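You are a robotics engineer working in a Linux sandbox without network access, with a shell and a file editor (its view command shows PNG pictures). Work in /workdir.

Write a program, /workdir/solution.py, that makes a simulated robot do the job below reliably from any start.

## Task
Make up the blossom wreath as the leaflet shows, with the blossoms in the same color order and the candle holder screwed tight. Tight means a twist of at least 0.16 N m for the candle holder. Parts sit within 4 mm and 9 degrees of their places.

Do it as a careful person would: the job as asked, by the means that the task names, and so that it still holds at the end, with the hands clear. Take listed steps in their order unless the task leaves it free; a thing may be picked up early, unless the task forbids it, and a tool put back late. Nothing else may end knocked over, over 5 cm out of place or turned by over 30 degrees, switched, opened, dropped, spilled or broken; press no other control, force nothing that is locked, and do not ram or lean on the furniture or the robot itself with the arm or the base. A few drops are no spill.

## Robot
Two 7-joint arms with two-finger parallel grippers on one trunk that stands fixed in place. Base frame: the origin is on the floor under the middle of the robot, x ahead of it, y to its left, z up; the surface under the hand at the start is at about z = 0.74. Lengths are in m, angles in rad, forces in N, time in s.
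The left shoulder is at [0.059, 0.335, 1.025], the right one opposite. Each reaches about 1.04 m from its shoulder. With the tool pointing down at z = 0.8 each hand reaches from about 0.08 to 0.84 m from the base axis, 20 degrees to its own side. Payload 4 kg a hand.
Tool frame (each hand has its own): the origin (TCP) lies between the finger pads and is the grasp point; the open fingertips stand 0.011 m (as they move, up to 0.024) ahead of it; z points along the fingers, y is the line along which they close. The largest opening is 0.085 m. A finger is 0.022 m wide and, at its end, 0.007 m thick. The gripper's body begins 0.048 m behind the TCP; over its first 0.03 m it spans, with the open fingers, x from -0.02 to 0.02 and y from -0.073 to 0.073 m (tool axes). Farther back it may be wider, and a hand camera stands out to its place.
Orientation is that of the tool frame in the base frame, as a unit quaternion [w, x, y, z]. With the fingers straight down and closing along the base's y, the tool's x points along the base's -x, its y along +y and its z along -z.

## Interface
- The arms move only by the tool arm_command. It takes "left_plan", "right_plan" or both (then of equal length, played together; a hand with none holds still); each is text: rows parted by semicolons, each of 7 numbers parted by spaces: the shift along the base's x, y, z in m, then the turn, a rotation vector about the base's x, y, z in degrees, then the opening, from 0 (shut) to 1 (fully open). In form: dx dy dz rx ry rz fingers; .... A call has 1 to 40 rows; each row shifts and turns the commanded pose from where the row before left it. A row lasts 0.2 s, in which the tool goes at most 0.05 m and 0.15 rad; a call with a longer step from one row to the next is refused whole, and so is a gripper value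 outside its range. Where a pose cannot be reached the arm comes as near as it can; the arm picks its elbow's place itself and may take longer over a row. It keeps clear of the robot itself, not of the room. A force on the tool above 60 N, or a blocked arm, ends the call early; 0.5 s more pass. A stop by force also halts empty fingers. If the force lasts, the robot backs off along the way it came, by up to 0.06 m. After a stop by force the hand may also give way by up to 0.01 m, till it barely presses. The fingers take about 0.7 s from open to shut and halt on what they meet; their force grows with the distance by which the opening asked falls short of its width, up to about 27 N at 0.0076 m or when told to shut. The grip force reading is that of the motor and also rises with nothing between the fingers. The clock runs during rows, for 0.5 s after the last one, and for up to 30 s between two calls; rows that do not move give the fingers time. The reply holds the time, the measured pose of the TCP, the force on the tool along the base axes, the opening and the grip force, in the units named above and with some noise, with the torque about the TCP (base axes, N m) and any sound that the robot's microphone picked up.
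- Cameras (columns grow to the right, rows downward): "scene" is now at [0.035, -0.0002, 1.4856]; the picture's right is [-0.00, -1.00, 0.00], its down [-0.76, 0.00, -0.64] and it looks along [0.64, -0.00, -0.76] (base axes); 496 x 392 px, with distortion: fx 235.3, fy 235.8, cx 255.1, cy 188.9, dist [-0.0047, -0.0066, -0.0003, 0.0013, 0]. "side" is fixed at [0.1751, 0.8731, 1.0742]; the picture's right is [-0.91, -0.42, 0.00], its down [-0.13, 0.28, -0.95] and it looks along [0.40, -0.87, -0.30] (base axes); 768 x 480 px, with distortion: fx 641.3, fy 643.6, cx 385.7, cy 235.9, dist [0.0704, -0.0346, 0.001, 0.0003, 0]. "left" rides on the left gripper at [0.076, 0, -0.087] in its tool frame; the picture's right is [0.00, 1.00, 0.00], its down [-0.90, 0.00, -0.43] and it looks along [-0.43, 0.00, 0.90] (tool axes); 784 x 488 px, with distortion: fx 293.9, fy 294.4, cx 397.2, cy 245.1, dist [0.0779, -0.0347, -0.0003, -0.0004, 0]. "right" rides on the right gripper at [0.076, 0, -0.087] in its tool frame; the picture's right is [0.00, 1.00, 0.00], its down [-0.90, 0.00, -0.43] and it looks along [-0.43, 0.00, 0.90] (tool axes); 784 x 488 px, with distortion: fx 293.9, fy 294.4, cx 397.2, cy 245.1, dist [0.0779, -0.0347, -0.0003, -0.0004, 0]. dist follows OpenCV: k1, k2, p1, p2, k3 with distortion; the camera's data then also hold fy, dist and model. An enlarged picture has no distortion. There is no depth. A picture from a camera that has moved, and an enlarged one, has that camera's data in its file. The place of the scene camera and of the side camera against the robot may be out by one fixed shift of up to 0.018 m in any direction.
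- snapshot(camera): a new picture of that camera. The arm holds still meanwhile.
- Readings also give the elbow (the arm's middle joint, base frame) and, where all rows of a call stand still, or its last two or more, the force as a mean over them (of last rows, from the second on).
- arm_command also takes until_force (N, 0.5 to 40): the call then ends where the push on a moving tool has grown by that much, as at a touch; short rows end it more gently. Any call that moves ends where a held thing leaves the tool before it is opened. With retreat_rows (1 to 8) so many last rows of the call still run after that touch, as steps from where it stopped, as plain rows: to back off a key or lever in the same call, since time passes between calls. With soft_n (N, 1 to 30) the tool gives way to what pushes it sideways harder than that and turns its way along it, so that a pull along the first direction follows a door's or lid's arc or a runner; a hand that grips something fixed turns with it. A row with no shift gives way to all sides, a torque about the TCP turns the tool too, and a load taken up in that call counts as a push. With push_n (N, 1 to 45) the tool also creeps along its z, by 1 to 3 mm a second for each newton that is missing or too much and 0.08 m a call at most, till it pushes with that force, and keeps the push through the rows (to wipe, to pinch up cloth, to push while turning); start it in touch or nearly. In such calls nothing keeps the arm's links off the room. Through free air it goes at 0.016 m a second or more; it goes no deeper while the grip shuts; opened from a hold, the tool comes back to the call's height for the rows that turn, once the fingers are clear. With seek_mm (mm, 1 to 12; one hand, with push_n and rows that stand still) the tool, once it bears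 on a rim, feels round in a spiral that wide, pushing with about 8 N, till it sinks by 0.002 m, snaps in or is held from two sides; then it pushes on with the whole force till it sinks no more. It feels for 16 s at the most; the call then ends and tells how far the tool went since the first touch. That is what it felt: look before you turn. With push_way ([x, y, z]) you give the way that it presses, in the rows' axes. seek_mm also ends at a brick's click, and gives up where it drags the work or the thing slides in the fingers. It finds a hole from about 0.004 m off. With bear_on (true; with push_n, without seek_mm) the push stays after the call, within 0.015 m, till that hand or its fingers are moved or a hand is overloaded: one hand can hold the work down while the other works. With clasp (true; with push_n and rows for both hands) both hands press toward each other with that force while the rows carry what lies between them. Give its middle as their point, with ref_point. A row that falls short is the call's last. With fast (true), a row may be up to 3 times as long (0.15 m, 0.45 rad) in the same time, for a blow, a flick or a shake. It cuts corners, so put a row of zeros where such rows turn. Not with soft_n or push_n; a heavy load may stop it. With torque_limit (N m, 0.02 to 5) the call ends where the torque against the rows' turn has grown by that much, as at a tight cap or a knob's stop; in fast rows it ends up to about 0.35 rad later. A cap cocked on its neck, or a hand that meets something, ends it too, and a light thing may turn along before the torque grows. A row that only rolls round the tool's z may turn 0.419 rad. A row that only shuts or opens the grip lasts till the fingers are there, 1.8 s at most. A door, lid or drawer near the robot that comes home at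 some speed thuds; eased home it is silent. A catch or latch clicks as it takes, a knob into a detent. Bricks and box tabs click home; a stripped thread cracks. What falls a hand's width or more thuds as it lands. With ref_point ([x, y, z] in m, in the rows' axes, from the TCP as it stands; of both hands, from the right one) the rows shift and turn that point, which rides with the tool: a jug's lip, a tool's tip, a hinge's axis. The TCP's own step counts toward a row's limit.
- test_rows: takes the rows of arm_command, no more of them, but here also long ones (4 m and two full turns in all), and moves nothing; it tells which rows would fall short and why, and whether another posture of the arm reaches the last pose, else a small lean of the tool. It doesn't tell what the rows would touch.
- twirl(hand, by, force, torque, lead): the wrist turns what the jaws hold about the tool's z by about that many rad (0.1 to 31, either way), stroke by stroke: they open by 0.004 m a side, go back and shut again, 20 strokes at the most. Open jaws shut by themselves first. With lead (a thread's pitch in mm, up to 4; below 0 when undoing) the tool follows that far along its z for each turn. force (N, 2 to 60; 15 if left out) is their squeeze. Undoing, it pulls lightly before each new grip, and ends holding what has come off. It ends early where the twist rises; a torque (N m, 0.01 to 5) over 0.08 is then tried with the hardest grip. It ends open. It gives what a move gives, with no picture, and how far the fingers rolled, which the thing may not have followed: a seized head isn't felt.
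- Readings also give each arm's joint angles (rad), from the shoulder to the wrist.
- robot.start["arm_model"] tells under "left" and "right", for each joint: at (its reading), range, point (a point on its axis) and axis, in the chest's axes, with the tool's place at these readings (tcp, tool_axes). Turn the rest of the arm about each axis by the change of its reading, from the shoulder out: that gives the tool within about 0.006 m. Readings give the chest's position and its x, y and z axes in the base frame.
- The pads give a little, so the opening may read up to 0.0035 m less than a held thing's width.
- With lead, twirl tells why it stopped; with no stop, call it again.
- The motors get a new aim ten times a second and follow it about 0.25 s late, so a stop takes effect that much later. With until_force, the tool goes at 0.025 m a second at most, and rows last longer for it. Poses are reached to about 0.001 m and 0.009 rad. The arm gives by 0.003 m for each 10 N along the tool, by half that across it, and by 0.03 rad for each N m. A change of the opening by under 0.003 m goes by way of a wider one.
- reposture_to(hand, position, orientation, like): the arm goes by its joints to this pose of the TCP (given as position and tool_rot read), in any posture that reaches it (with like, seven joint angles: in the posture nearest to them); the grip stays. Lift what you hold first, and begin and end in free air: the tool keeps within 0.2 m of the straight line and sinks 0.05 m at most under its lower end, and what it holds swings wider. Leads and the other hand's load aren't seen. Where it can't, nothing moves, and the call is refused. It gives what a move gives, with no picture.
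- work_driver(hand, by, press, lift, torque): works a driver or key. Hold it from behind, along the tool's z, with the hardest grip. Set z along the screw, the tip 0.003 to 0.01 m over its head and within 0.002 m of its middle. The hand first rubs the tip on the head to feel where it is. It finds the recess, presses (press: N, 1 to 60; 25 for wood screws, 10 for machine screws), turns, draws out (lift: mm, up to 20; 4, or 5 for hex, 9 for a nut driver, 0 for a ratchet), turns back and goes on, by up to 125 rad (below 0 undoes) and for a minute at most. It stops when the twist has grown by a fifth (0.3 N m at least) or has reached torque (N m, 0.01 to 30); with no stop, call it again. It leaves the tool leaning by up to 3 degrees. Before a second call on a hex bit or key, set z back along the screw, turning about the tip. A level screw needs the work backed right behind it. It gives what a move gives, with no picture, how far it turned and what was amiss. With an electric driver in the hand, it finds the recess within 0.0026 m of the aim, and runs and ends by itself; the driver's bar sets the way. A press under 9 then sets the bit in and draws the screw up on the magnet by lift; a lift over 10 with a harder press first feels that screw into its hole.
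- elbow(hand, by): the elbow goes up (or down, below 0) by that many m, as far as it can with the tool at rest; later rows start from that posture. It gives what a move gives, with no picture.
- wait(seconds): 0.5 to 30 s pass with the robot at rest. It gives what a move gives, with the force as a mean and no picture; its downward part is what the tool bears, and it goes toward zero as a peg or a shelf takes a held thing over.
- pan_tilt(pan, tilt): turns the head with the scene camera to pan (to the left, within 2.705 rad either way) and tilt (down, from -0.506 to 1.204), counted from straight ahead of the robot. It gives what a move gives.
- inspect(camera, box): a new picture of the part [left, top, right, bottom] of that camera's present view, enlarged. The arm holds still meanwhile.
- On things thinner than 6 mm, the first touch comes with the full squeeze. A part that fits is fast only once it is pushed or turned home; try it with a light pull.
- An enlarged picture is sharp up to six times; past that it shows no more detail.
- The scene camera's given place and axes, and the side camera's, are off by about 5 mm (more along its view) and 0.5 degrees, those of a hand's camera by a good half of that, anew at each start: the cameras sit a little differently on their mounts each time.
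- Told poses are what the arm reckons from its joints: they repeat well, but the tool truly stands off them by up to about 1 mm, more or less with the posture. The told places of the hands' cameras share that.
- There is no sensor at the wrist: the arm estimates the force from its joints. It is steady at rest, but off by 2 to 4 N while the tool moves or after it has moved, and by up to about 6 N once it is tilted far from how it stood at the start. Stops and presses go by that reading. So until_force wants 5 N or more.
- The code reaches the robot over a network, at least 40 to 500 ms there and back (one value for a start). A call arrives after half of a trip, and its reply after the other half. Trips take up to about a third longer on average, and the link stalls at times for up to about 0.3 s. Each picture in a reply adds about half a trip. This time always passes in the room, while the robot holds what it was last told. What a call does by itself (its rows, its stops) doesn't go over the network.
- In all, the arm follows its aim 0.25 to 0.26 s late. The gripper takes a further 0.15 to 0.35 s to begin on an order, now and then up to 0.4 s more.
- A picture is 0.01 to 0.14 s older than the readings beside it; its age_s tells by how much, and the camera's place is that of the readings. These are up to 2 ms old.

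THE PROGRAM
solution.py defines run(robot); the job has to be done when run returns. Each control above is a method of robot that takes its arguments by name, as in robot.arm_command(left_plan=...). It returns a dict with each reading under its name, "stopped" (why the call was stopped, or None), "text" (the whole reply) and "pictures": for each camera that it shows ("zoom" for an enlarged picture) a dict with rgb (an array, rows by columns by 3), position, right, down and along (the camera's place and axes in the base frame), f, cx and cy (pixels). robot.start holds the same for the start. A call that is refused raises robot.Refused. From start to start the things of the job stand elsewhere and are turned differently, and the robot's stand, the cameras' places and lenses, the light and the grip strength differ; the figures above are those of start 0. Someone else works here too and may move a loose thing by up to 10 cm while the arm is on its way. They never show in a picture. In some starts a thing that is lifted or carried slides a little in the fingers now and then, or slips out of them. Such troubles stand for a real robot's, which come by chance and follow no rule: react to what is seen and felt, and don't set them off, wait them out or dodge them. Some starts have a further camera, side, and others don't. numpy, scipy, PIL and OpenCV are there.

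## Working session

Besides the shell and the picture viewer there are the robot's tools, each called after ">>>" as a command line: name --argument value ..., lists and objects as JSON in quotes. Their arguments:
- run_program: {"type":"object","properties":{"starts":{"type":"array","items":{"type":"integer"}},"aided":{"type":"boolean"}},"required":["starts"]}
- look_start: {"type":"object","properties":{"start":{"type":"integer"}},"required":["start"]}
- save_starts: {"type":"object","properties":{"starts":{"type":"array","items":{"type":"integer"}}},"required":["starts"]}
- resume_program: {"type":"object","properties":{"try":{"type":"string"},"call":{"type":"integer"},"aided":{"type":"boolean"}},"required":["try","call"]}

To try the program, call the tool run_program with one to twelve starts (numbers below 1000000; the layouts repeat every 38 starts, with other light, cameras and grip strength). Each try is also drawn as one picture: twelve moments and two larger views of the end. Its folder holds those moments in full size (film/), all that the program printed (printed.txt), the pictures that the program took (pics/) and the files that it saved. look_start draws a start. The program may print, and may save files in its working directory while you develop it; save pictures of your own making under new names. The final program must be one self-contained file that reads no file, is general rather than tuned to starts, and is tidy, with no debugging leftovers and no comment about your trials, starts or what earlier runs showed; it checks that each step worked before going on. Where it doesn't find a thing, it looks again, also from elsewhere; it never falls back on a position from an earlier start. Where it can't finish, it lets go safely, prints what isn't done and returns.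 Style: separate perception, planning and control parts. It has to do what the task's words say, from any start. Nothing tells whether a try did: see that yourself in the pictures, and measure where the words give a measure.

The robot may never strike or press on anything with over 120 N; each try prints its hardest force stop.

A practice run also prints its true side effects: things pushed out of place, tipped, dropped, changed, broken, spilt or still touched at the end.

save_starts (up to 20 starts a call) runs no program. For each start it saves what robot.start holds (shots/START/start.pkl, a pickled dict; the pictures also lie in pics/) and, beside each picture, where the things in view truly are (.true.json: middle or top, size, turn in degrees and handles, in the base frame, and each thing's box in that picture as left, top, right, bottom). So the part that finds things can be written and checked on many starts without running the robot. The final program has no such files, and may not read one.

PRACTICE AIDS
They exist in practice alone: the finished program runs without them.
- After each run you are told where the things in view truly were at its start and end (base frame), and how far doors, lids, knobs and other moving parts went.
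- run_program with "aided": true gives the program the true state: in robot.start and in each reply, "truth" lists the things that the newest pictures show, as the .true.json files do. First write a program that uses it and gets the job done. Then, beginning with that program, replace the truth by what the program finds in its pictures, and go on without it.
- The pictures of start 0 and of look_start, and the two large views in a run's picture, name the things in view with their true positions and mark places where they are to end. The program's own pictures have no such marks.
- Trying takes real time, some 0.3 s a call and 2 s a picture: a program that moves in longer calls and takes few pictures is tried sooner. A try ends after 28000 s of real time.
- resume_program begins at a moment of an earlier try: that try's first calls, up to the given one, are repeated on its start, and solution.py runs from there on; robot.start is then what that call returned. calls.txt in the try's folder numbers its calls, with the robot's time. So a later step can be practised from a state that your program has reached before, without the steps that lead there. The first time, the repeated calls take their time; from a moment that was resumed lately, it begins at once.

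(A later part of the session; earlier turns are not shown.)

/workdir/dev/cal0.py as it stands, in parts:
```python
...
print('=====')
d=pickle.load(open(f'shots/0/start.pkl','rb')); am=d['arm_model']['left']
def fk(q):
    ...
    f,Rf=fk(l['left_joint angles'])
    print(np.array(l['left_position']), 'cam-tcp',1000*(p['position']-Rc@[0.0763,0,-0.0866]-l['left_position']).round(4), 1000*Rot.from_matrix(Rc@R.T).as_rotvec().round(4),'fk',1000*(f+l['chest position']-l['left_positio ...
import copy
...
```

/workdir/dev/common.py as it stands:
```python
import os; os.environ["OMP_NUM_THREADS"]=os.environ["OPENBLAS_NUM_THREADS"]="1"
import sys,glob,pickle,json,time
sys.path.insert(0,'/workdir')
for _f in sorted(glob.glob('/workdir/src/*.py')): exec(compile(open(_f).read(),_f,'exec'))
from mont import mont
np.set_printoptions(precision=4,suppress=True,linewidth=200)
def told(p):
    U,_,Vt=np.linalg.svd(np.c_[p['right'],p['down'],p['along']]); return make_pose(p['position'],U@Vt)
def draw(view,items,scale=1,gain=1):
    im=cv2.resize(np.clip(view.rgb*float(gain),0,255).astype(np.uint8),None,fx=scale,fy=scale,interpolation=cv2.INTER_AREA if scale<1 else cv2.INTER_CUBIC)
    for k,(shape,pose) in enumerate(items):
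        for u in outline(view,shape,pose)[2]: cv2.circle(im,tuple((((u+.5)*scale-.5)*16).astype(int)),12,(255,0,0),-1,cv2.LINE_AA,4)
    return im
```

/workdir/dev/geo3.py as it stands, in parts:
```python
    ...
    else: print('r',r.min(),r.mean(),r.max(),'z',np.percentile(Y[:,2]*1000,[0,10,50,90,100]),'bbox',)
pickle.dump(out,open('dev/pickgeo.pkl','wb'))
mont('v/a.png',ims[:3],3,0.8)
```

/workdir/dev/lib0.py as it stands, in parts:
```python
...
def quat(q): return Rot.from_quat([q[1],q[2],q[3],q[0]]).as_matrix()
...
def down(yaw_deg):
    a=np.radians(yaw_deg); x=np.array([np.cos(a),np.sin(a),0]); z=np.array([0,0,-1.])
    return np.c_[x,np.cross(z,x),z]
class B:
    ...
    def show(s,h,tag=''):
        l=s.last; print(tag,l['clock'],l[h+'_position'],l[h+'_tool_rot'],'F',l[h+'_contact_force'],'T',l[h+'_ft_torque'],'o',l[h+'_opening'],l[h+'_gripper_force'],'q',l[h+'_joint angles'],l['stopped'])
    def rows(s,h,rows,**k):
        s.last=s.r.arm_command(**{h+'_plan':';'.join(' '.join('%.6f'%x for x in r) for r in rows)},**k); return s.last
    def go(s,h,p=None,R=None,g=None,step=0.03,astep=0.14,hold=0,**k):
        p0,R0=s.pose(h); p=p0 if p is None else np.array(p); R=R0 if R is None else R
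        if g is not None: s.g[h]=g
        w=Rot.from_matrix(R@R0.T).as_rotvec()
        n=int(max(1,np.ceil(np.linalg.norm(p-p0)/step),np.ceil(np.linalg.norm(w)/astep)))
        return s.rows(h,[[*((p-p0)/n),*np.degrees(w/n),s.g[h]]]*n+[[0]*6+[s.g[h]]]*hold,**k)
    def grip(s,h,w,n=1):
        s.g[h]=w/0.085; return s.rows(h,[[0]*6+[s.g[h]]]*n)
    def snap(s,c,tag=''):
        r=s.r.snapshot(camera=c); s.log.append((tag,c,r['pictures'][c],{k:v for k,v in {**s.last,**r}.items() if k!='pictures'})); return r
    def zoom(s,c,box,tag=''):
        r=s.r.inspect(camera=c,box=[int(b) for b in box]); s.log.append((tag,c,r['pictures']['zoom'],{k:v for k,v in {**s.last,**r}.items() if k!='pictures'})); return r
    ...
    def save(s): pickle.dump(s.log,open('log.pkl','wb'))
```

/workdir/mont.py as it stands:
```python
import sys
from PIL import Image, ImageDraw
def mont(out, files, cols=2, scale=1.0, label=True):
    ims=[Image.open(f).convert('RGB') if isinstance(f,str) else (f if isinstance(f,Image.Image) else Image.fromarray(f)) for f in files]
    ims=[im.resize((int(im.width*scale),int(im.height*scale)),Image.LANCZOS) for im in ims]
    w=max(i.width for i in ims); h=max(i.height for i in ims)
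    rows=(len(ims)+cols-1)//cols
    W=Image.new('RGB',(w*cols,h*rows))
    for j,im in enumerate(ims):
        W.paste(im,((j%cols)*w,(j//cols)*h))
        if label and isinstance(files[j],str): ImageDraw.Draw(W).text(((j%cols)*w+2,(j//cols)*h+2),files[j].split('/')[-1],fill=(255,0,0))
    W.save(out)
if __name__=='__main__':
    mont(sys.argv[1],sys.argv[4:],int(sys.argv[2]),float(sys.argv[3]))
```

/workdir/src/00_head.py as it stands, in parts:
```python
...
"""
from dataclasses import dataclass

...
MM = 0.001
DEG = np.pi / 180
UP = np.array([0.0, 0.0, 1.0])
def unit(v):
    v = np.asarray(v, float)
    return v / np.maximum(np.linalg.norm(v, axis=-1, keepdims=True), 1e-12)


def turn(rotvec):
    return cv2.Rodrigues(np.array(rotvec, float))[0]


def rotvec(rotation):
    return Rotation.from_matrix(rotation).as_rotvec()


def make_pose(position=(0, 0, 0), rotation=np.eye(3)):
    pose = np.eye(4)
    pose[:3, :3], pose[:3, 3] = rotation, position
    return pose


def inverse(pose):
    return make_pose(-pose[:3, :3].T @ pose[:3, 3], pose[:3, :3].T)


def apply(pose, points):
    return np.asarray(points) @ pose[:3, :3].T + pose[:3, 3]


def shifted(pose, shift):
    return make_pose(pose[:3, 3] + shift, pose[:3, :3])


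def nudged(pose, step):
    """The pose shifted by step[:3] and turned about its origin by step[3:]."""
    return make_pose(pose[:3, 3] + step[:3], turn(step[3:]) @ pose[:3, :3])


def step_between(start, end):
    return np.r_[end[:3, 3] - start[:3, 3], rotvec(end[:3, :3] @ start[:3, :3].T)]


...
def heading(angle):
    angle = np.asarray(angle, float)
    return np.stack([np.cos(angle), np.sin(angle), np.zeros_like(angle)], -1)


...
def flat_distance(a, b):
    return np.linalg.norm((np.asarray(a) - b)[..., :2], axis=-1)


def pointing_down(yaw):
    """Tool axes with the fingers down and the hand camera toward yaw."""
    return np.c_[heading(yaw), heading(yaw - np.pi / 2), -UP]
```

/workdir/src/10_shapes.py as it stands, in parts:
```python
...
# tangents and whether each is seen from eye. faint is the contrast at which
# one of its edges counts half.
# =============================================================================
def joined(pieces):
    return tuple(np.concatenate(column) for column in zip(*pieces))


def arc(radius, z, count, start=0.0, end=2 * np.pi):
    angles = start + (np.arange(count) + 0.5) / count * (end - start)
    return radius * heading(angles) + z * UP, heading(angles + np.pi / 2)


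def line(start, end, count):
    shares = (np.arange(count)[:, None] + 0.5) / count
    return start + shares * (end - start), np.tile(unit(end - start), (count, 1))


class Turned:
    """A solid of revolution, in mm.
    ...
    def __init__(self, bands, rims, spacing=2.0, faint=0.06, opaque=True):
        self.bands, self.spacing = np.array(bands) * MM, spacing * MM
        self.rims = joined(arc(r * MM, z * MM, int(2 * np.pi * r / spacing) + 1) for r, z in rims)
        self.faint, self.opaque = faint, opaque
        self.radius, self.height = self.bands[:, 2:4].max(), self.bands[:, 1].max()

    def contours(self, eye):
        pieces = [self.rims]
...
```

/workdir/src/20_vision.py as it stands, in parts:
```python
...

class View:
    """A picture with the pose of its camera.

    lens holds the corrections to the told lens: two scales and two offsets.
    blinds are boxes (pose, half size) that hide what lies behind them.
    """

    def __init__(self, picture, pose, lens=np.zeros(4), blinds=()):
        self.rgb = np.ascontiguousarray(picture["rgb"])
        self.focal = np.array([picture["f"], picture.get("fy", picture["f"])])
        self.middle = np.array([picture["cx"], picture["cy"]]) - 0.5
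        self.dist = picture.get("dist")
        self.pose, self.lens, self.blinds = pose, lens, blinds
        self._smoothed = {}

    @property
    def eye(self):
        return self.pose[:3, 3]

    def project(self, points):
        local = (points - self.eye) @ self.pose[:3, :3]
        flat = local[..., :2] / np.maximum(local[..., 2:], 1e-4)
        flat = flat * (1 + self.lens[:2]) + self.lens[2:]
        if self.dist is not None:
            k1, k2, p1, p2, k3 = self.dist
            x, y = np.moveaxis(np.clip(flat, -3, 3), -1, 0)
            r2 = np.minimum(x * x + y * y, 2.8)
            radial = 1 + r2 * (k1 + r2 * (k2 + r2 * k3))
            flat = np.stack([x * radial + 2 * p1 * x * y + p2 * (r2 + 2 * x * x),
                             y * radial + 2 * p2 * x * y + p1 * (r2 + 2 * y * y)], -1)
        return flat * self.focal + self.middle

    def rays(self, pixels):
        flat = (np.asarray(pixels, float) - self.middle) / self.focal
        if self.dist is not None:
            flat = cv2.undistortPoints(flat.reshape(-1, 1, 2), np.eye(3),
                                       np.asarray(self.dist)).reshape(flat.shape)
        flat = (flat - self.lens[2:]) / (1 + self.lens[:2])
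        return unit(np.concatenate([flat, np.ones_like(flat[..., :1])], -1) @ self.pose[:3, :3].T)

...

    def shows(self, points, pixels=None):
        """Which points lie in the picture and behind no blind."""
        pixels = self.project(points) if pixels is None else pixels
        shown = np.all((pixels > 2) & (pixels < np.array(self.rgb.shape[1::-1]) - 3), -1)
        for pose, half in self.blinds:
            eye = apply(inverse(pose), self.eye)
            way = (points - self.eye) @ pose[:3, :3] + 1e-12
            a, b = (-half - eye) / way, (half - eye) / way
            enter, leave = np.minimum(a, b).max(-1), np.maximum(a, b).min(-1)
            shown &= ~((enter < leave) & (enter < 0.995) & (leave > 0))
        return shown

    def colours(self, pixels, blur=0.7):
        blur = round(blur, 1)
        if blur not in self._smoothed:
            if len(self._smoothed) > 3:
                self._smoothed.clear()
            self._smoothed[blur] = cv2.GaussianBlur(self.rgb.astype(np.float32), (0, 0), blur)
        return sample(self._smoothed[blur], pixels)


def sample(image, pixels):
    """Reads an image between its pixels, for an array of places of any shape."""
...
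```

View /workdir/v/a.png

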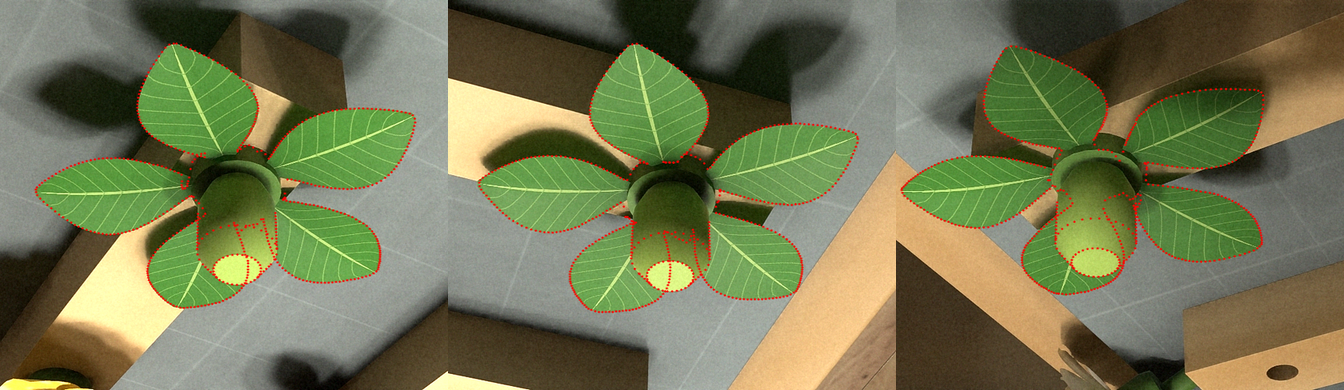

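```bash
cd /workdir; cat > src/40_kinematics.py <<'E'
# =============================================================================
# Planning: the arms' postures
# =============================================================================


class Chain:
    """One arm's joints. All methods take and give arrays of many postures at once."""

    def __init__(self, model, chest):
        self.rest = np.array(model["at"])
        self.low, self.high = np.array(model["range"]).T
        self.points = apply(chest, model["point"])
        self.axes = unit(model["axis"]) @ chest[:3, :3].T
        self.tool = chest @ make_pose(model["tcp"], turn(rotvec(np.array(model["tool_axes"]).T)))

    def forward(self, joints):
        """The tool's poses, and a point on each joint's axis with that axis."""
        joints = np.atleast_2d(joints)
        poses = np.tile(np.eye(4), (len(joints), 1, 1))
        points, axes = [], []
        for angle, point, axis in zip((joints - self.rest).T, self.points, self.axes):
            points.append(poses[:, :3, :3] @ point + poses[:, :3, 3])
            axes.append(poses[:, :3, :3] @ axis)
            skew = np.cross(np.eye(3), axis)
            own = np.eye(3) + np.sin(angle)[:, None, None] * skew + (1 - np.cos(angle))[:, None, None] * (skew @ skew)
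            poses[:, :3, :3] = poses[:, :3, :3] @ own
            poses[:, :3, 3] = points[-1] - poses[:, :3, :3] @ point
        return poses @ self.tool, np.stack(points, 1), np.stack(axes, 1)

    def solve(self, targets, joints, ease=np.ones(7), rounds=12):
        """The least change of the joints that reaches the targets, and whether it does."""
        joints = np.array(np.atleast_2d(joints), float)
        for _ in range(rounds):
            poses, points, axes = self.forward(joints)
            miss = np.c_[targets[..., :3, 3] - poses[:, :3, 3],
                         rotvec(targets[..., :3, :3] @ poses[:, :3, :3].transpose(0, 2, 1))]
            slopes = np.concatenate([np.cross(axes, poses[:, None, :3, 3] - points), axes], 2) * ease[:, None]
            gram = slopes.transpose(0, 2, 1) @ slopes + 1e-4 * np.eye(6)
            change = (slopes @ np.linalg.solve(gram, miss[..., None]))[..., 0] * ease
            joints += change / np.maximum(1, np.abs(change).max(1, keepdims=True) / 0.5)
        return joints, np.abs(miss).max(1) < 2e-3
E
cat > dev/t.py <<'E'
from common import *
sys.path.insert(0,'dev'); from lib0 import quat
d=pickle.load(open('shots/0/start.pkl','rb'))
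for run,h in(('003','left'),('004','right')):
    C=Chain(d['arm_model'][h],make_pose(d['chest position']))
    L=[l for t,c,p,l in pickle.load(open(f'runs/{run}_start0/log.pkl','rb'))]
    for a,b in zip(L,L[1:]):
        if a[h+'_joint angles']==b[h+'_joint angles']: continue
        q=np.array(a[h+'_joint angles']); q1=np.array(b[h+'_joint angles']); A=C.forward(q)[0][0]; B=C.forward(q1)[0][0]; st=step_between(A,B); q0=q
        for s in np.linspace(0,1,15): q,ok=C.solve(nudged(A,st*s),q,rounds=3)
        print((q1-q0).round(2),(q1-q[0]).round(2),(B[:3,3]-b[h+'_position']).round(4))
E
python3 dev/t.py | awk 'NR%2==0'
cat src/00_head.py src/40_kinematics.py dev/lib0.py > solution.py; cat >> solution.py <<'E'
def run(robot):
    b=B(robot); h='left'; C=Chain(robot.start['arm_model'][h],make_pose(robot.start['chest position']))
    for p,yaw,q3,q7 in (([0.5,0.38,0.95],0,0,0),([0.5,0.38,0.95],0,-0.5,0),([0.5,0.1,0.95],90,0,-1.5),([0.5,0.38,0.85],-90,0,1.5),([0.52,0.38,0.85],-90,0,1.5)):
        T=make_pose(p,pointing_down(yaw*DEG)); q,ok=C.solve(T,[0,0.6,q3,1.6,0,1,q7],np.array([1,1,0,1,1,1,1.]))
        t=time.time(); x=Rot.from_matrix(T[:3,:3]).as_quat()
        b.last=robot.reposture_to(hand=h,position=p,orientation=[x[3],*x[:3]],like=q[0].tolist()); print(q.round(3),time.time()-t); b.show(h)
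        b.rows(h,[[0]*6+[1]]); b.show(h)
    print(b.last['text'])
    b.go(h,[0.554,0.056,0.93]); b.go(h,[0.554,0.056,0.81],hold=2)
    for w in (0.085,0.06,0.04,0.02,0.012,0.0):
        t=time.time(); b.grip(h,w); b.show(h,(w,time.time()-t)); b.snap(h,'f'); b.zoom('side',[240,40,560,280],'s')
    b.go(h,None,down(-157),hold=2); b.zoom('side',[200,0,600,280],'s')
    b.go(h,None,down(-67),hold=2); b.zoom('side',[200,0,600,280],'s')
    b.save()
E
```

```text
[ 0.16 -0.05  0.26  0.   -0.19 -0.04 -0.88] [-0.01  0.   -0.01 -0.    0.01  0.   -0.01] [-0.0002  0.0001 -0.0002]
[ 0.17  0.    0.26  0.01 -0.18  0.   -0.89] [-0.01 -0.   -0.01 -0.    0.01 -0.   -0.01] [-0.0001 -0.0004 -0.0004]
[ 0.16  0.06  0.27  0.01 -0.18  0.06 -0.89] [-0.01 -0.   -0.01 -0.    0.01 -0.   -0.01] [0.     0.0005 0.0003]
[-0.07  0.18 -0.3  -0.36  0.08  0.12  0.75] [-0.01 -0.   -0.02 -0.    0.01 -0.   -0.01] [ 0.      0.0005 -0.0003]
[-0.73  0.02 -0.38 -0.11 -0.61  0.23  0.71] [-0.01 -0.   -0.01 -0.    0.01 -0.   -0.01] [ 0.0004 -0.0005  0.0002]
[ 0.74  0.03  0.44 -0.15  0.49  0.65 -0.85] [-0.02 -0.   -0.02 -0.    0.01 -0.   -0.01] [-0.0003 -0.     -0.0002]
[ 0.15  0.2   0.37 -0.25 -0.26  0.16 -1.27] [-0.01 -0.   -0.01 -0.    0.01 -0.   -0.01] [-0.0002 -0.0001 -0.0004]
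[ 0.17  0.21  0.37 -0.3  -0.28  0.2  -1.35] [-0.01 -0.   -0.02 -0.    0.01 -0.   -0.01] [-0.0002 -0.0001  0.0001]
[ 0.1   0.19  0.38 -0.29 -0.32  0.2  -1.36] [ 0.    0.    0.01  0.   -0.01  0.    0.  ] [-0.0002  0.0003  0.0001]
[ 0.38 -0.12  0.02  0.17  0.01 -0.06 -0.34] [ 0.01  0.    0.02  0.   -0.01  0.    0.01] [ 0.0009  0.0004 -0.0003]
[ 0.16  0.1   0.37  0.01 -0.27  0.11 -1.38] [ 0.01  0.    0.01  0.   -0.01  0.01  0.01] [-0.0004 -0.0004 -0.0007]
[0. 0. 0. 0. 0. 0. 0.] [-0. -0.  0. -0. -0. -0. -0.] [ 0.0002 -0.     -0.0003]
[ 0.46  0.07  0.22 -0.94  0.07  0.27  0.18] [ 0.    0.    0.03 -0.01 -0.02  0.    0.01] [-0.     -0.0001  0.0007]
[-0.76  0.16 -0.24 -0.3  -1.05 -0.05 -0.21] [-0.    0.   -0.01 -0.    0.01  0.   -0.  ] [ 0.0004 -0.0004 -0.0001]
[-0.89 -0.36 -0.71  1.   -0.46 -1.33  0.66] [-0.    0.   -0.   -0.   -0.03 -0.    0.03] [-0.0009 -0.0003 -0.0005]
[ 0.14  0.1   0.03 -0.22  0.08  0.29  0.26] [ 0.03 -0.03  0.05  0.   -0.06 -0.01  0.06] [ 0.0001 -0.0002 -0.0001]
[-0.28 -0.09 -0.33  0.51  0.25 -0.24  0.51] [ 0. -0.  0.  0. -0. -0.  0.] [ 0.0002 -0.0008  0.0001]
[ 0.31  0.08  0.36 -0.49 -0.19  0.29 -0.58] [-0.  0. -0. -0.  0.  0. -0.] [-0.     -0.0002  0.0004]
[-0.11 -0.02  0.01  0.07 -0.11 -0.08 -0.22] [-0.    0.   -0.01 -0.    0.01  0.   -0.  ] [ 0.0004 -0.0003  0.0001]
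[ 0.47 -0.34  0.64  0.27 -0.14 -0.33 -2.1 ] [ 0. -0.  0.  0. -0. -0.  0.] [ 0.0003  0.0005 -0.0003]
```

>>> run_program --starts '[0]' --aided true

```text
start 0: the program ran to its end; ended at 52 s after 34 calls; force stops 0; side effects: none; picture: runs/005_start0/film.png
truly, at the start (base frame, m): wreath base middle [0.554, 0.056, 0.764], turned -90.0 degrees; ring quarter middle [0.43, 0.382, 0.757], turned 0.0 degrees; ring quarter middle [0.506, 0.381, 0.757], turned 0.0 degrees; ring quarter middle [0.582, 0.381, 0.757], turned 0.0 degrees; ring quarter middle [0.658, 0.38, 0.757], turned 0.0 degrees; blossom pick middle [0.364, -0.041, 0.762], turned -101.0 degrees; leaf pick middle [0.419, -0.236, 0.769], turned -61.0 degrees; blossom pick middle [0.497, -0.319, 0.772], turned -32.0 degrees; blossom pick middle [0.618, -0.398, 0.762], turned 37.0 degrees; leaf pick middle [0.501, -0.147, 0.769], turned 26.0 degrees; blossom pick middle [0.578, -0.149, 0.772], turned 55.0 degrees; blossom pick middle [0.577, -0.234, 0.772], turned 84.0 degrees; leaf pick middle [0.657, -0.146, 0.769], turned 113.0 degrees; blossom pick middle [0.375, -0.328, 0.759], turned -123.0 degrees; blossom pick middle [0.489, -0.403, 0.762], turned 34.0 degrees; leaf pick middle [0.697, -0.302, 0.762], turned -82.0 degrees
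truly, at the end (base frame, m): wreath base middle [0.554, 0.056, 0.764], turned -90.0 degrees; ring quarter middle [0.43, 0.382, 0.757], turned 0.0 degrees; ring quarter middle [0.506, 0.381, 0.757], turned 0.0 degrees; ring quarter middle [0.582, 0.381, 0.757], turned 0.0 degrees; ring quarter middle [0.658, 0.38, 0.757], turned 0.0 degrees; blossom pick middle [0.364, -0.041, 0.762], turned -101.0 degrees; leaf pick middle [0.419, -0.236, 0.769], turned -61.0 degrees; blossom pick middle [0.497, -0.319, 0.772], turned -32.0 degrees; blossom pick middle [0.618, -0.398, 0.762], turned 37.0 degrees; leaf pick middle [0.501, -0.147, 0.769], turned 26.0 degrees; blossom pick middle [0.578, -0.149, 0.772], turned 55.0 degrees; blossom pick middle [0.577, -0.234, 0.772], turned 84.0 degrees; leaf pick middle [0.657, -0.146, 0.769], turned 113.0 degrees; blossom pick middle [0.375, -0.328, 0.759], turned -123.0 degrees; blossom pick middle [0.489, -0.403, 0.762], turned 34.0 degrees; leaf pick middle [0.697, -0.302, 0.762], turned -82.0 degrees
[-0.112  0.588  0.     1.736  0.     0.817  1.682]] 0.4136500358581543
 31.8 [0.5203, 0.3798, 0.8497] [0.0, -0.707, 0.707, 0.0] F [-1.3, 1.1, 0.7] T [-0.19, -0.26, 0.09] o 0.0851 0.0 q [-0.145, 0.592, -0.051, 1.735, 0.037, 0.815, 1.649] None
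 32.6 [0.52, 0.38, 0.8499] [0.001, -0.707, 0.707, 0.0] F [-1.1, 1.1, 0.5] T [-0.17, -0.26, 0.11] o 0.0851 0.0 q [-0.145, 0.59, -0.051, 1.737, 0.037, 0.813, 1.649] None
clock: 32.6
left_position: [0.52, 0.38, 0.8499]
left_tool_rot: [0.001, -0.707, 0.707, 0.0]
left_contact_force: [-1.1, 1.1, 0.5]
left_mean force: [-1.36, 1.0, 0.78]
left_ft_torque: [-0.17, -0.26, 0.11]
left_opening: 0.0851
left_gripper_force: 0.0
left_joint angles: [-0.145, 0.59, -0.051, 1.737, 0.037, 0.813, 1.649]
left_elbow: [0.291, 0.369, 1.3749]
right_position: [0.4776, -0.2605, 1.004]
right_tool_rot: [0.0, 0.001, 1.0, 0.0]
right_contact_force: [-1.3, 0.8, 0.1]
right_mean force: [-1.36, 0.71, 0.11]
right_ft_torque: [-0.01, -0.27, -0.06]
right_opening: 0.0851
right_gripper_force: 0.0
right_joint angles: [-0.469, 0.469, -0.946, 1.599, 0.394, 1.276, 2.599]
right_elbow: [0.2221, -0.4211, 1.402]
left joints allow a turn about the tool's z of: [2.269, -5.76]
chest position: [0.0, -0.0001, 1.0247]
chest axes: [[1.0, 0.0, 0.0], [0.0, 1.0, 0.0], [0.0, 0.0, 1.0]]
head pan, tilt: [-0.002, 0.871]
(0.085, 0.35524845123291016) 38.1 [0.5542, 0.056, 0.8108] [0.001, -0.707, 0.707, -0.001] F [-0.4, 0.4, 0.6] T [-0.07, -0.05, 0.06] o 0.0851 0.0 q [0.48, 0.838, -0.045, 1.372, 0.044, 0.932, 1.035] None
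(0.06, 0.5438950061798096) 39.5 [0.5542, 0.056, 0.8107] [0.001, -0.707, 0.707, -0.001] F [-0.4, 0.1, 0.4] T [-0.05, -0.04, 0.06] o 0.0603 0.1 q [0.48, 0.838, -0.045, 1.372, 0.044, 0.932, 1.035] None
(0.04, 0.5322608947753906) 41.0 [0.5542, 0.056, 0.8108] [0.001, -0.707, 0.707, -0.001] F [-0.1, 0.1, 0.4] T [-0.08, -0.02, 0.05] o 0.0403 0.1 q [0.48, 0.838, -0.045, 1.372, 0.044, 0.932, 1.035] None
(0.02, 0.5653598308563232) 42.4 [0.5542, 0.056, 0.8108] [0.001, -0.707, 0.707, -0.001] F [-0.1, 0.0, 0.2] T [-0.04, -0.06, 0.05] o 0.0204 0.1 q [0.48, 0.838, -0.045, 1.372, 0.044, 0.934, 1.035] None
(0.012, 0.43321919441223145) 43.7 [0.5542, 0.056, 0.8108] [0.001, -0.707, 0.707, -0.001] F [0.1, 0.2, 0.2] T [-0.06, 0.0, 0.03] o 0.0126 0.0 q [0.48, 0.838, -0.045, 1.372, 0.044, 0.934, 1.035] None
(0.0, 0.533184289932251) 44.9 [0.5542, 0.056, 0.8108] [0.001, -0.707, 0.707, -0.001] F [0.1, 0.0, 0.2] T [-0.05, 0.01, 0.01] o 0.0 20.4 q [0.48, 0.838, -0.045, 1.372, 0.044, 0.934, 1.035] None
```

```bash
cd /workdir; R=runs/005_start0; head -15 $R/printed.txt | sed 's/F .* q/q/'; sed -n '16,40p' $R/printed.txt | grep -v '^right\|^left_\|^chest\|^head' | cut -c1-200; python3 mont.py v/a.png 3 0.7 $(ls $R/pics/*zoom.png | sed -n '1p;7p;8p') $(ls $R/pics/*left.png | sed -n '2p;4p;6p')
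```

```text
[[-0.117  0.409  0.     1.664  0.     1.069  0.117]] 3.013019561767578
 7.9 [0.5, 0.3797, 0.9503] [-0.001, 1.0, 0.0, 0.001] q [-0.094, 0.407, 0.028, 1.667, -0.01, 1.066, 0.126] None
 8.7 [0.5, 0.3796, 0.9502] [-0.001, 1.0, 0.0, 0.001] q [-0.096, 0.407, 0.026, 1.667, -0.01, 1.066, 0.126] None
[[-0.459  0.461 -0.5    1.651  0.243  1.092 -0.109]] 0.7985014915466309
 10.7 [0.4999, 0.3799, 0.9495] [-0.002, 1.0, -0.001, 0.0] q [-0.435, 0.456, -0.468, 1.653, 0.23, 1.087, -0.098] None
 11.5 [0.4998, 0.3798, 0.95] [-0.002, 1.0, -0.001, 0.002] q [-0.435, 0.452, -0.468, 1.656, 0.229, 1.084, -0.098] None
[[ 0.479  0.523  0.     1.473  0.     1.145 -2.049]] 2.5026955604553223
 17.9 [0.5002, 0.0999, 0.9494] [-0.001, 0.706, 0.708, 0.0] q [0.487, 0.525, 0.012, 1.471, -0.007, 1.148, -2.047] None
 18.6 [0.5002, 0.1, 0.9496] [-0.001, 0.706, 0.708, 0.0] q [0.487, 0.525, 0.012, 1.471, -0.007, 1.148, -2.047] None
[[-0.117  0.554  0.     1.806  0.     0.782  1.687]] 4.5356879234313965
 30.1 [0.5002, 0.3798, 0.8502] [0.001, -0.707, 0.707, 0.0] q [-0.15, 0.555, -0.049, 1.806, 0.035, 0.78, 1.655] None
 30.8 [0.5001, 0.3798, 0.8499] [0.001, -0.707, 0.707, 0.0] q [-0.15, 0.555, -0.049, 1.806, 0.035, 0.78, 1.655] None
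[[-0.112  0.588  0.     1.736  0.     0.817  1.682]] 0.4136500358581543
 31.8 [0.5203, 0.3798, 0.8497] [0.0, -0.707, 0.707, 0.0] q [-0.145, 0.592, -0.051, 1.735, 0.037, 0.815, 1.649] None
 32.6 [0.52, 0.38, 0.8499] [0.001, -0.707, 0.707, 0.0] q [-0.145, 0.59, -0.051, 1.737, 0.037, 0.813, 1.649] None
clock: 32.6
left joints allow a turn about the tool's z of: [2.269, -5.76]
(0.085, 0.35524845123291016) 38.1 [0.5542, 0.056, 0.8108] [0.001, -0.707, 0.707, -0.001] F [-0.4, 0.4, 0.6] T [-0.07, -0.05, 0.06] o 0.0851 0.0 q [0.48, 0.838, -0.045, 1.372, 0.044, 0.932, 1.035] None
(0.06, 0.5438950061798096) 39.5 [0.5542, 0.056, 0.8107] [0.001, -0.707, 0.707, -0.001] F [-0.4, 0.1, 0.4] T [-0.05, -0.04, 0.06] o 0.0603 0.1 q [0.48, 0.838, -0.045, 1.372, 0.044, 0.932, 1.035] None
```

View /workdir/v/a.png

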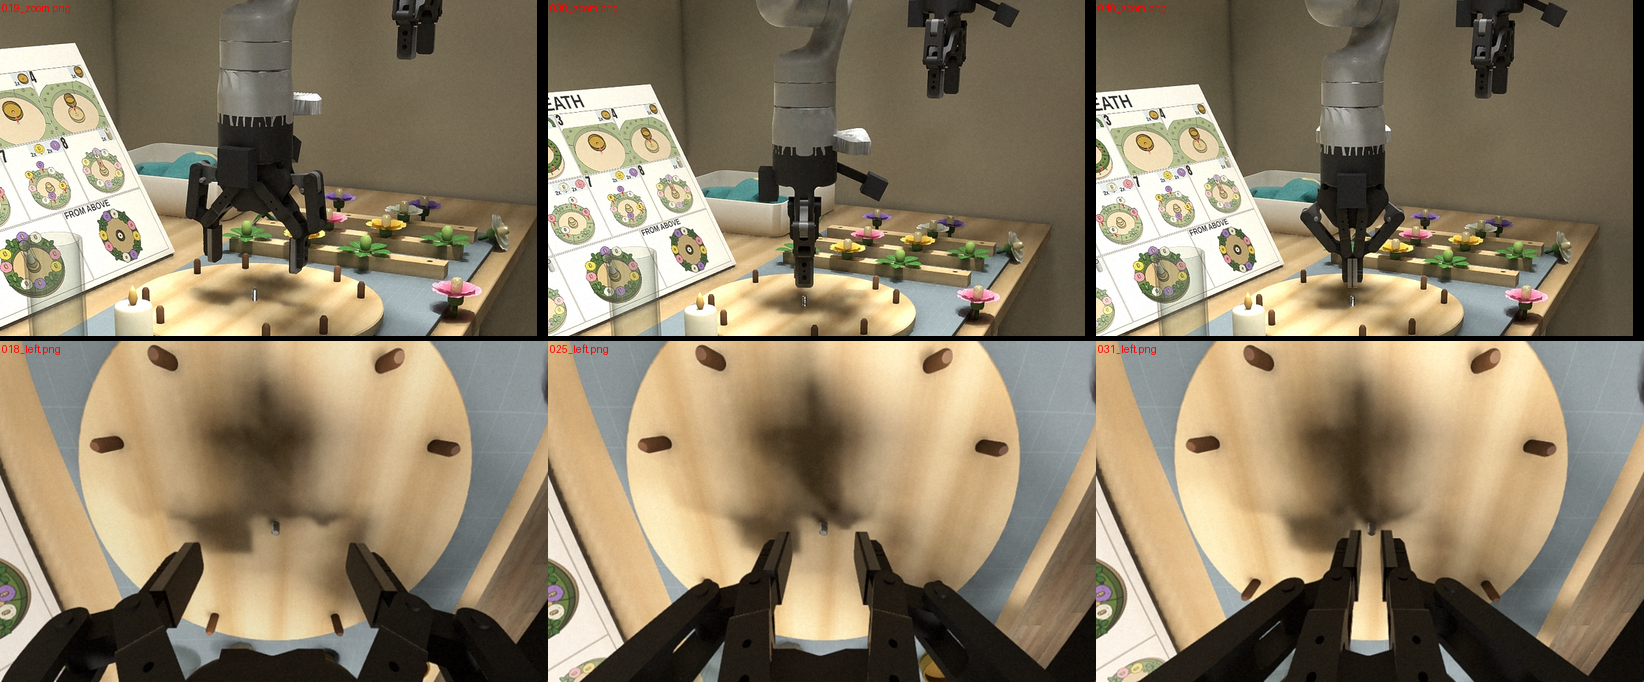

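```bash
cd /workdir; python3 - <<'E'
import sys; sys.path.insert(0,'dev')
from common import *
from scipy.ndimage import median_filter
Y,pose,g=pickle.load(open('dev/pickgeo.pkl','rb'))['blossom']
Y=Y@turn(UP*33.5*DEG); a=np.arctan2(Y[:,1],Y[:,0]); o=np.argsort(a); A=np.arange(120)*3*DEG
r=np.interp(A,a[o],np.hypot(Y[o,0],Y[o,1]),period=2*np.pi)*1000; z=np.interp(A,a[o],Y[o,2],period=2*np.pi)*1000
fmt=lambda v:'\n'.join('    '+' '.join('%.1f,'%x for x in v[i:i+15]) for i in range(0,120,15))
s=open('src/10_shapes.py').read()
s=s.replace('''# one of its edges counts half.''','''# one of its edges counts half, and hulls are point sets whose convex hulls
# together cover the shape.''')
s=s.replace('''        self.radius, self.height = self.bands[:, 2:4].max(), self.bands[:, 1].max()
''','''        self.radius, self.height = self.bands[:, 2:4].max(), self.bands[:, 1].max()
        self.hulls = [np.r_[arc(r0, z0, 16)[0], arc(r1, z1, 16)[0]] for z0, z1, r0, r1, _ in self.bands]
''')
s+='''

class Pick(Turned):
    """A stem and a knob with a crown of petals or leaves between them.

    crown is a list of closed or open polylines along the crown's outer edge.
    """

    def __init__(self, bands, rims, crown, folds):
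        super().__init__(bands, rims, spacing=1.2, faint=0.08)
        self.edge = np.concatenate(crown)
        self.rims = joined([(self.edge, np.concatenate([unit(np.gradient(c, axis=0)) for c in crown])), self.rims])
        self.crown_z, self.reach = self.edge[:, 2].mean(), flat_distance(self.edge, 0).max()
        self.hulls += [np.r_[c, [self.bands[2, 1] * UP]] for c in crown]
        self.folds = folds

    def contours(self, eye):
        points, tangents, seen = super().contours(eye)
        share = (self.crown_z - points[:, 2]) / (eye[2] - points[:, 2] + 1e-9)
        behind = (share > 0) & (flat_distance(points + share[:, None] * (eye - points), 0) < self.reach)
        behind[:len(self.edge)] = False
        return points, tangents, seen & ~behind


class Wire:
    """A shape whose contours are seen from anywhere above it."""

    def __init__(self, pieces, hulls=(), faint=0.08):
        self.points, self.tangents = joined(pieces)
        self.hulls, self.faint = hulls, faint

    def contours(self, eye):
        return self.points, self.tangents, np.ones(len(self.points), bool)


class Group:
    """Shapes that stand in fixed poses against each other."""

    faint = 0.08

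    def __init__(self, members):
        self.members = members

    def contours(self, eye):
        pieces = []
        for shape, pose in self.members:
            points, tangents, seen = shape.contours(apply(inverse(pose), eye))
            pieces.append((apply(pose, points), tangents @ pose[:3, :3].T, seen))
        return joined(pieces)


BASE_RADIUS, BASE_THICKNESS = 135 * MM, 14 * MM
RING_INNER, RING_MIDDLE, RING_HEIGHT = 92 * MM, 113.5 * MM, 18 * MM
STEM_LENGTH = 16 * MM

# The edge of a blossom's petals, every 3 degrees: its radius and its height, in mm.
PETAL_RADII = (
%s
)
PETAL_HEIGHTS = (
%s
)
# Half of a leaf's edge from stalk to tip (x, y, z), and the five leaves' lengths, in mm.
LEAF_EDGE = ((11, 4.2, 19.8), (13, 6.1, 20.2), (16, 8.2, 20.9), (19, 9.4, 21.5), (22, 9.7, 21.9), (25, 9.2, 22.1),
             (28, 7.6, 22.0), (31, 5.2, 21.7), (34, 1.7, 21.1), (34.7, 0.0, 20.8))
LEAF_LENGTHS = (35.8, 34.8, 34.7, 34.7, 35.4)


def quarter_shape():
    """A ring quarter: the origin is under its middle eyelet, x points outward."""
    top = RING_HEIGHT * UP - RING_MIDDLE * heading(0)
    pieces = [arc(RING_INNER, 0, 36, -44 * DEG, 44 * DEG), arc(BASE_RADIUS, 0, 44, -44 * DEG, 44 * DEG)]
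    pieces += [line(RING_INNER * way, BASE_RADIUS * way, 10) for way in heading([-44.53 * DEG, 44.53 * DEG])]
    holes = [(-15, 4.4), (15, 4.4)] + [(angle, radius) for angle in (-30, 0, 30) for radius in (3.05, 6.0)]
    for angle, radius in holes:
        points, tangents = arc(radius * MM, 0, 16)
        pieces.append((points + RING_MIDDLE * heading(angle * DEG), tangents))
    hulls = [np.array([top + r * heading((start + a) * DEG) - z * UP
                       for r in (RING_INNER, BASE_RADIUS) for a in (0, 7.5, 15) for z in (0, RING_HEIGHT)])
             for start in range(-45, 45, 15)]
    return Wire([(points + top, tangents) for points, tangents in pieces], hulls)


def leaf_edges():
    half = np.array([np.interp(np.linspace(0, 9, 16), range(10), column) for column in zip(*LEAF_EDGE)]).T
    leaf = np.r_[half[:-1] * [1, -1, 1], half[::-1]] * MM
    return [leaf * [length / LEAF_EDGE[-1][0], 1, 1] @ turn(UP * k * 72 * DEG).T
            for k, length in enumerate(LEAF_LENGTHS)]


def petal_edge():
    return (heading(np.arange(120) * 3 * DEG) * np.c_[PETAL_RADII].T + np.outer(PETAL_HEIGHTS, UP)) * MM


STEM = [(0, 2, 1.8, 2.9, 0), (2, 16, 2.9, 2.9, 0)]
SHAPES = {
    "quarter": quarter_shape(),
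    "dish": Turned([(0, 12.2, 30.1, 30.1, 27), (0, 2.7, 27.1, 27.1, 4)],
                   [(29.5, 12.5), (27.6, 12.5), (30.1, 0.4), (27, 2.7), (4.1, 2.7)]),
    "holder": Turned([(15, 33, 21.1, 21.1, 18), (13, 15, 21.1, 21.1, 0), (0, 13, 11, 11, 0)],
                     [(20.45, 33.4), (18.65, 33.4), (21.1, 13.4), (18, 15), (11, 0.3)]),
    "candle": Turned([(0, 56.5, 17, 17, 0), (56.5, 58, 17, 16, 0), (58, 66, 2, 4.4, 0), (66, 78, 4.4, 0.5, 0)],
                     [(17, 1), (16, 58)]),
    "glass": Turned([(0, 114, 26.2, 26.2, 23.2)], [(26.2, 114), (23.2, 114), (26.2, 0), (23.2, 0)],
                    faint=0.03, opaque=False),
    "leaf": Pick(STEM + [(16, 20, 8, 8, 0), (20, 24, 5.5, 6.85, 0), (24, 34, 6.85, 6.85, 0), (34, 38, 6.85, 4, 0)],
                 [(4, 38), (8, 20), (1.8, 0)], leaf_edges(), folds=5),
    "blossom": Pick(STEM + [(16, 26, 8, 8, 0), (28, 41, 6.2, 6.2, 0), (41, 44, 6.2, 4, 0)],
                    [(4, 44), (1.8, 0)], [petal_edge()], folds=1),
}
PEG = Turned([(0, 14.4, 4, 4, 0), (14.4, 17.4, 4, 2.4, 0)], [(4, 0), (2.4, 17.4)])
STUD = Turned([(0, 11, 3, 3, 0), (11, 13, 3, 2, 0)], [(3, 0), (2, 13)])
BASE_RIM = Wire([arc(BASE_RADIUS, -1.6 * MM, 100)])


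def peg_poses(quarter):
    """Poses on the base, whose origin is the middle of its top face."""
    return [make_pose(RING_MIDDLE * heading((90 * quarter + angle) * DEG)) for angle in (30, 60)]


BARE_BASE = Group([(BASE_RIM, np.eye(4)), (STUD, np.eye(4))]
                  + [(PEG, pose) for quarter in range(4) for pose in peg_poses(quarter)])

WIDEST = 85 * MM


def fingertip_depth(opening):
    """How far ahead of the TCP the fingertips stand; they swing on an arc."""
    return np.sqrt((57.15 * MM) ** 2 - (opening / 2 - 5.8 * MM) ** 2) - 33 * MM


def box_corners(low, high):
    return np.stack(np.meshgrid(*zip(low, high)), -1).reshape(-1, 3)


def finger_hulls(opening):
    """The pads, the finger ends and the links behind them, in the tool frame."""
    y, tip = opening / 2 / MM, fingertip_depth(opening) / MM
    hulls = [box_corners((-11.5, y, tip - 38), (11.5, y + 7.5, tip)),
             np.r_[box_corners((-8, y + 7, tip - 4), (8, y + 9, tip - 3)),
                   box_corners((-14, y + 4, tip - 48), (14, y + 20, tip - 36))],
             np.r_[box_corners((-19, y + 3, tip - 60), (19, y + 31, tip - 42)),
                   box_corners((-20, 6, -85), (20, 52 + y / 2, -65))]]
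    return [hull * [MM, side * MM, MM] for hull in hulls for side in (-1, 1)]


# The palm, the wrist, the camera on its bracket and the two housings on the wrist.
PALM = box_corners((-37, -40, -150), (37, 40, -62)) * MM
HAND_HULLS = [PALM,
              box_corners((-44, -44, -350), (44, 44, -150)) * MM,
              box_corners((30, -20, -125), (103, 20, -77)) * MM,
              box_corners((30, -47, -170), (80, 47, -135)) * MM,
              box_corners((-56, -20, -120), (-30, 20, -75)) * MM]
'''%(fmt(r),fmt(z))
open('src/10_shapes.py','w').write(s)

s=open('src/20_vision.py').read()
a=s.index('class View'); b=s.index('    @property')
s=s[:a]+'''class View:
    """A picture with the pose of its camera and a mask of what is not to be used in it."""

    def __init__(self, picture, pose):
        self.rgb = np.ascontiguousarray(picture["rgb"])
        self.focal = np.array([picture["f"], picture.get("fy", picture["f"])])
        self.middle = np.array([picture["cx"], picture["cy"]]) - 0.5
        self.dist = picture.get("dist")
        self.pose = pose
        self.clear = np.pad(np.ones(np.array(self.rgb.shape[:2]) - 6, np.uint8), 3)
        self._smoothed = {}

'''+s[b:]
s=s.replace("        flat = flat * (1 + self.lens[:2]) + self.lens[2:]\n","").replace("        flat = (flat - self.lens[2:]) / (1 + self.lens[:2])\n","")
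a=s.index('    def shows'); b=s.index('    def colours')
s=s[:a]+'''    def without(self, hulls):
        """The same view with whatever the hulls cover masked out."""
        view = copy(self)
        view.clear = self.clear.copy()
        for hull in hulls:
            corners = cv2.convexHull(np.clip(self.project(hull), -2e4, 2e4).astype(np.int32))
            cv2.fillConvexPoly(view.clear, corners, 0)
            cv2.polylines(view.clear, [corners], True, 0, 5)
        return view

    def shows(self, points):
        return sample(self.clear, self.project(points)) > 0

'''+s[b:]
open('src/20_vision.py','w').write(s)
s=open('src/00_head.py').read().replace("from dataclasses","from copy import copy\nfrom dataclasses"); open('src/00_head.py','w').write(s)
E
cat > dev/t.py <<'E'
from common import *
sys.path.insert(0,'dev'); from lib0 import quat
log=pickle.load(open('runs/005_start0/log.pkl','rb')); ims=[]
cal=np.array([1.17,2.15,-1.34,2.03,2.9,-1.75])*MM
for k in (0,4,8,12,13,1):
    t,c,p,l=log[k]; T=make_pose(l['left_position'],quat(l['left_tool_rot']))
    v=View(p,shifted(told(p),[-0.0012,0.0005,0.0005])@nudged(np.eye(4),cal) if t=='f' else told(p)); im=np.clip(v.rgb*1.3,0,255).astype(np.uint8)
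    for h in finger_hulls(l['left_opening'])+([PALM] if t=='f' else HAND_HULLS):
        cv2.polylines(im,[cv2.convexHull(v.project(apply(T,h)).round().astype(np.int32))],True,(255,0,0),1)
    ims.append(im[200:] if t=='f' else im[150:438])
mont('v/a.png',ims,2,1)
E
python3 dev/t.py
```

```text
(no output)
```

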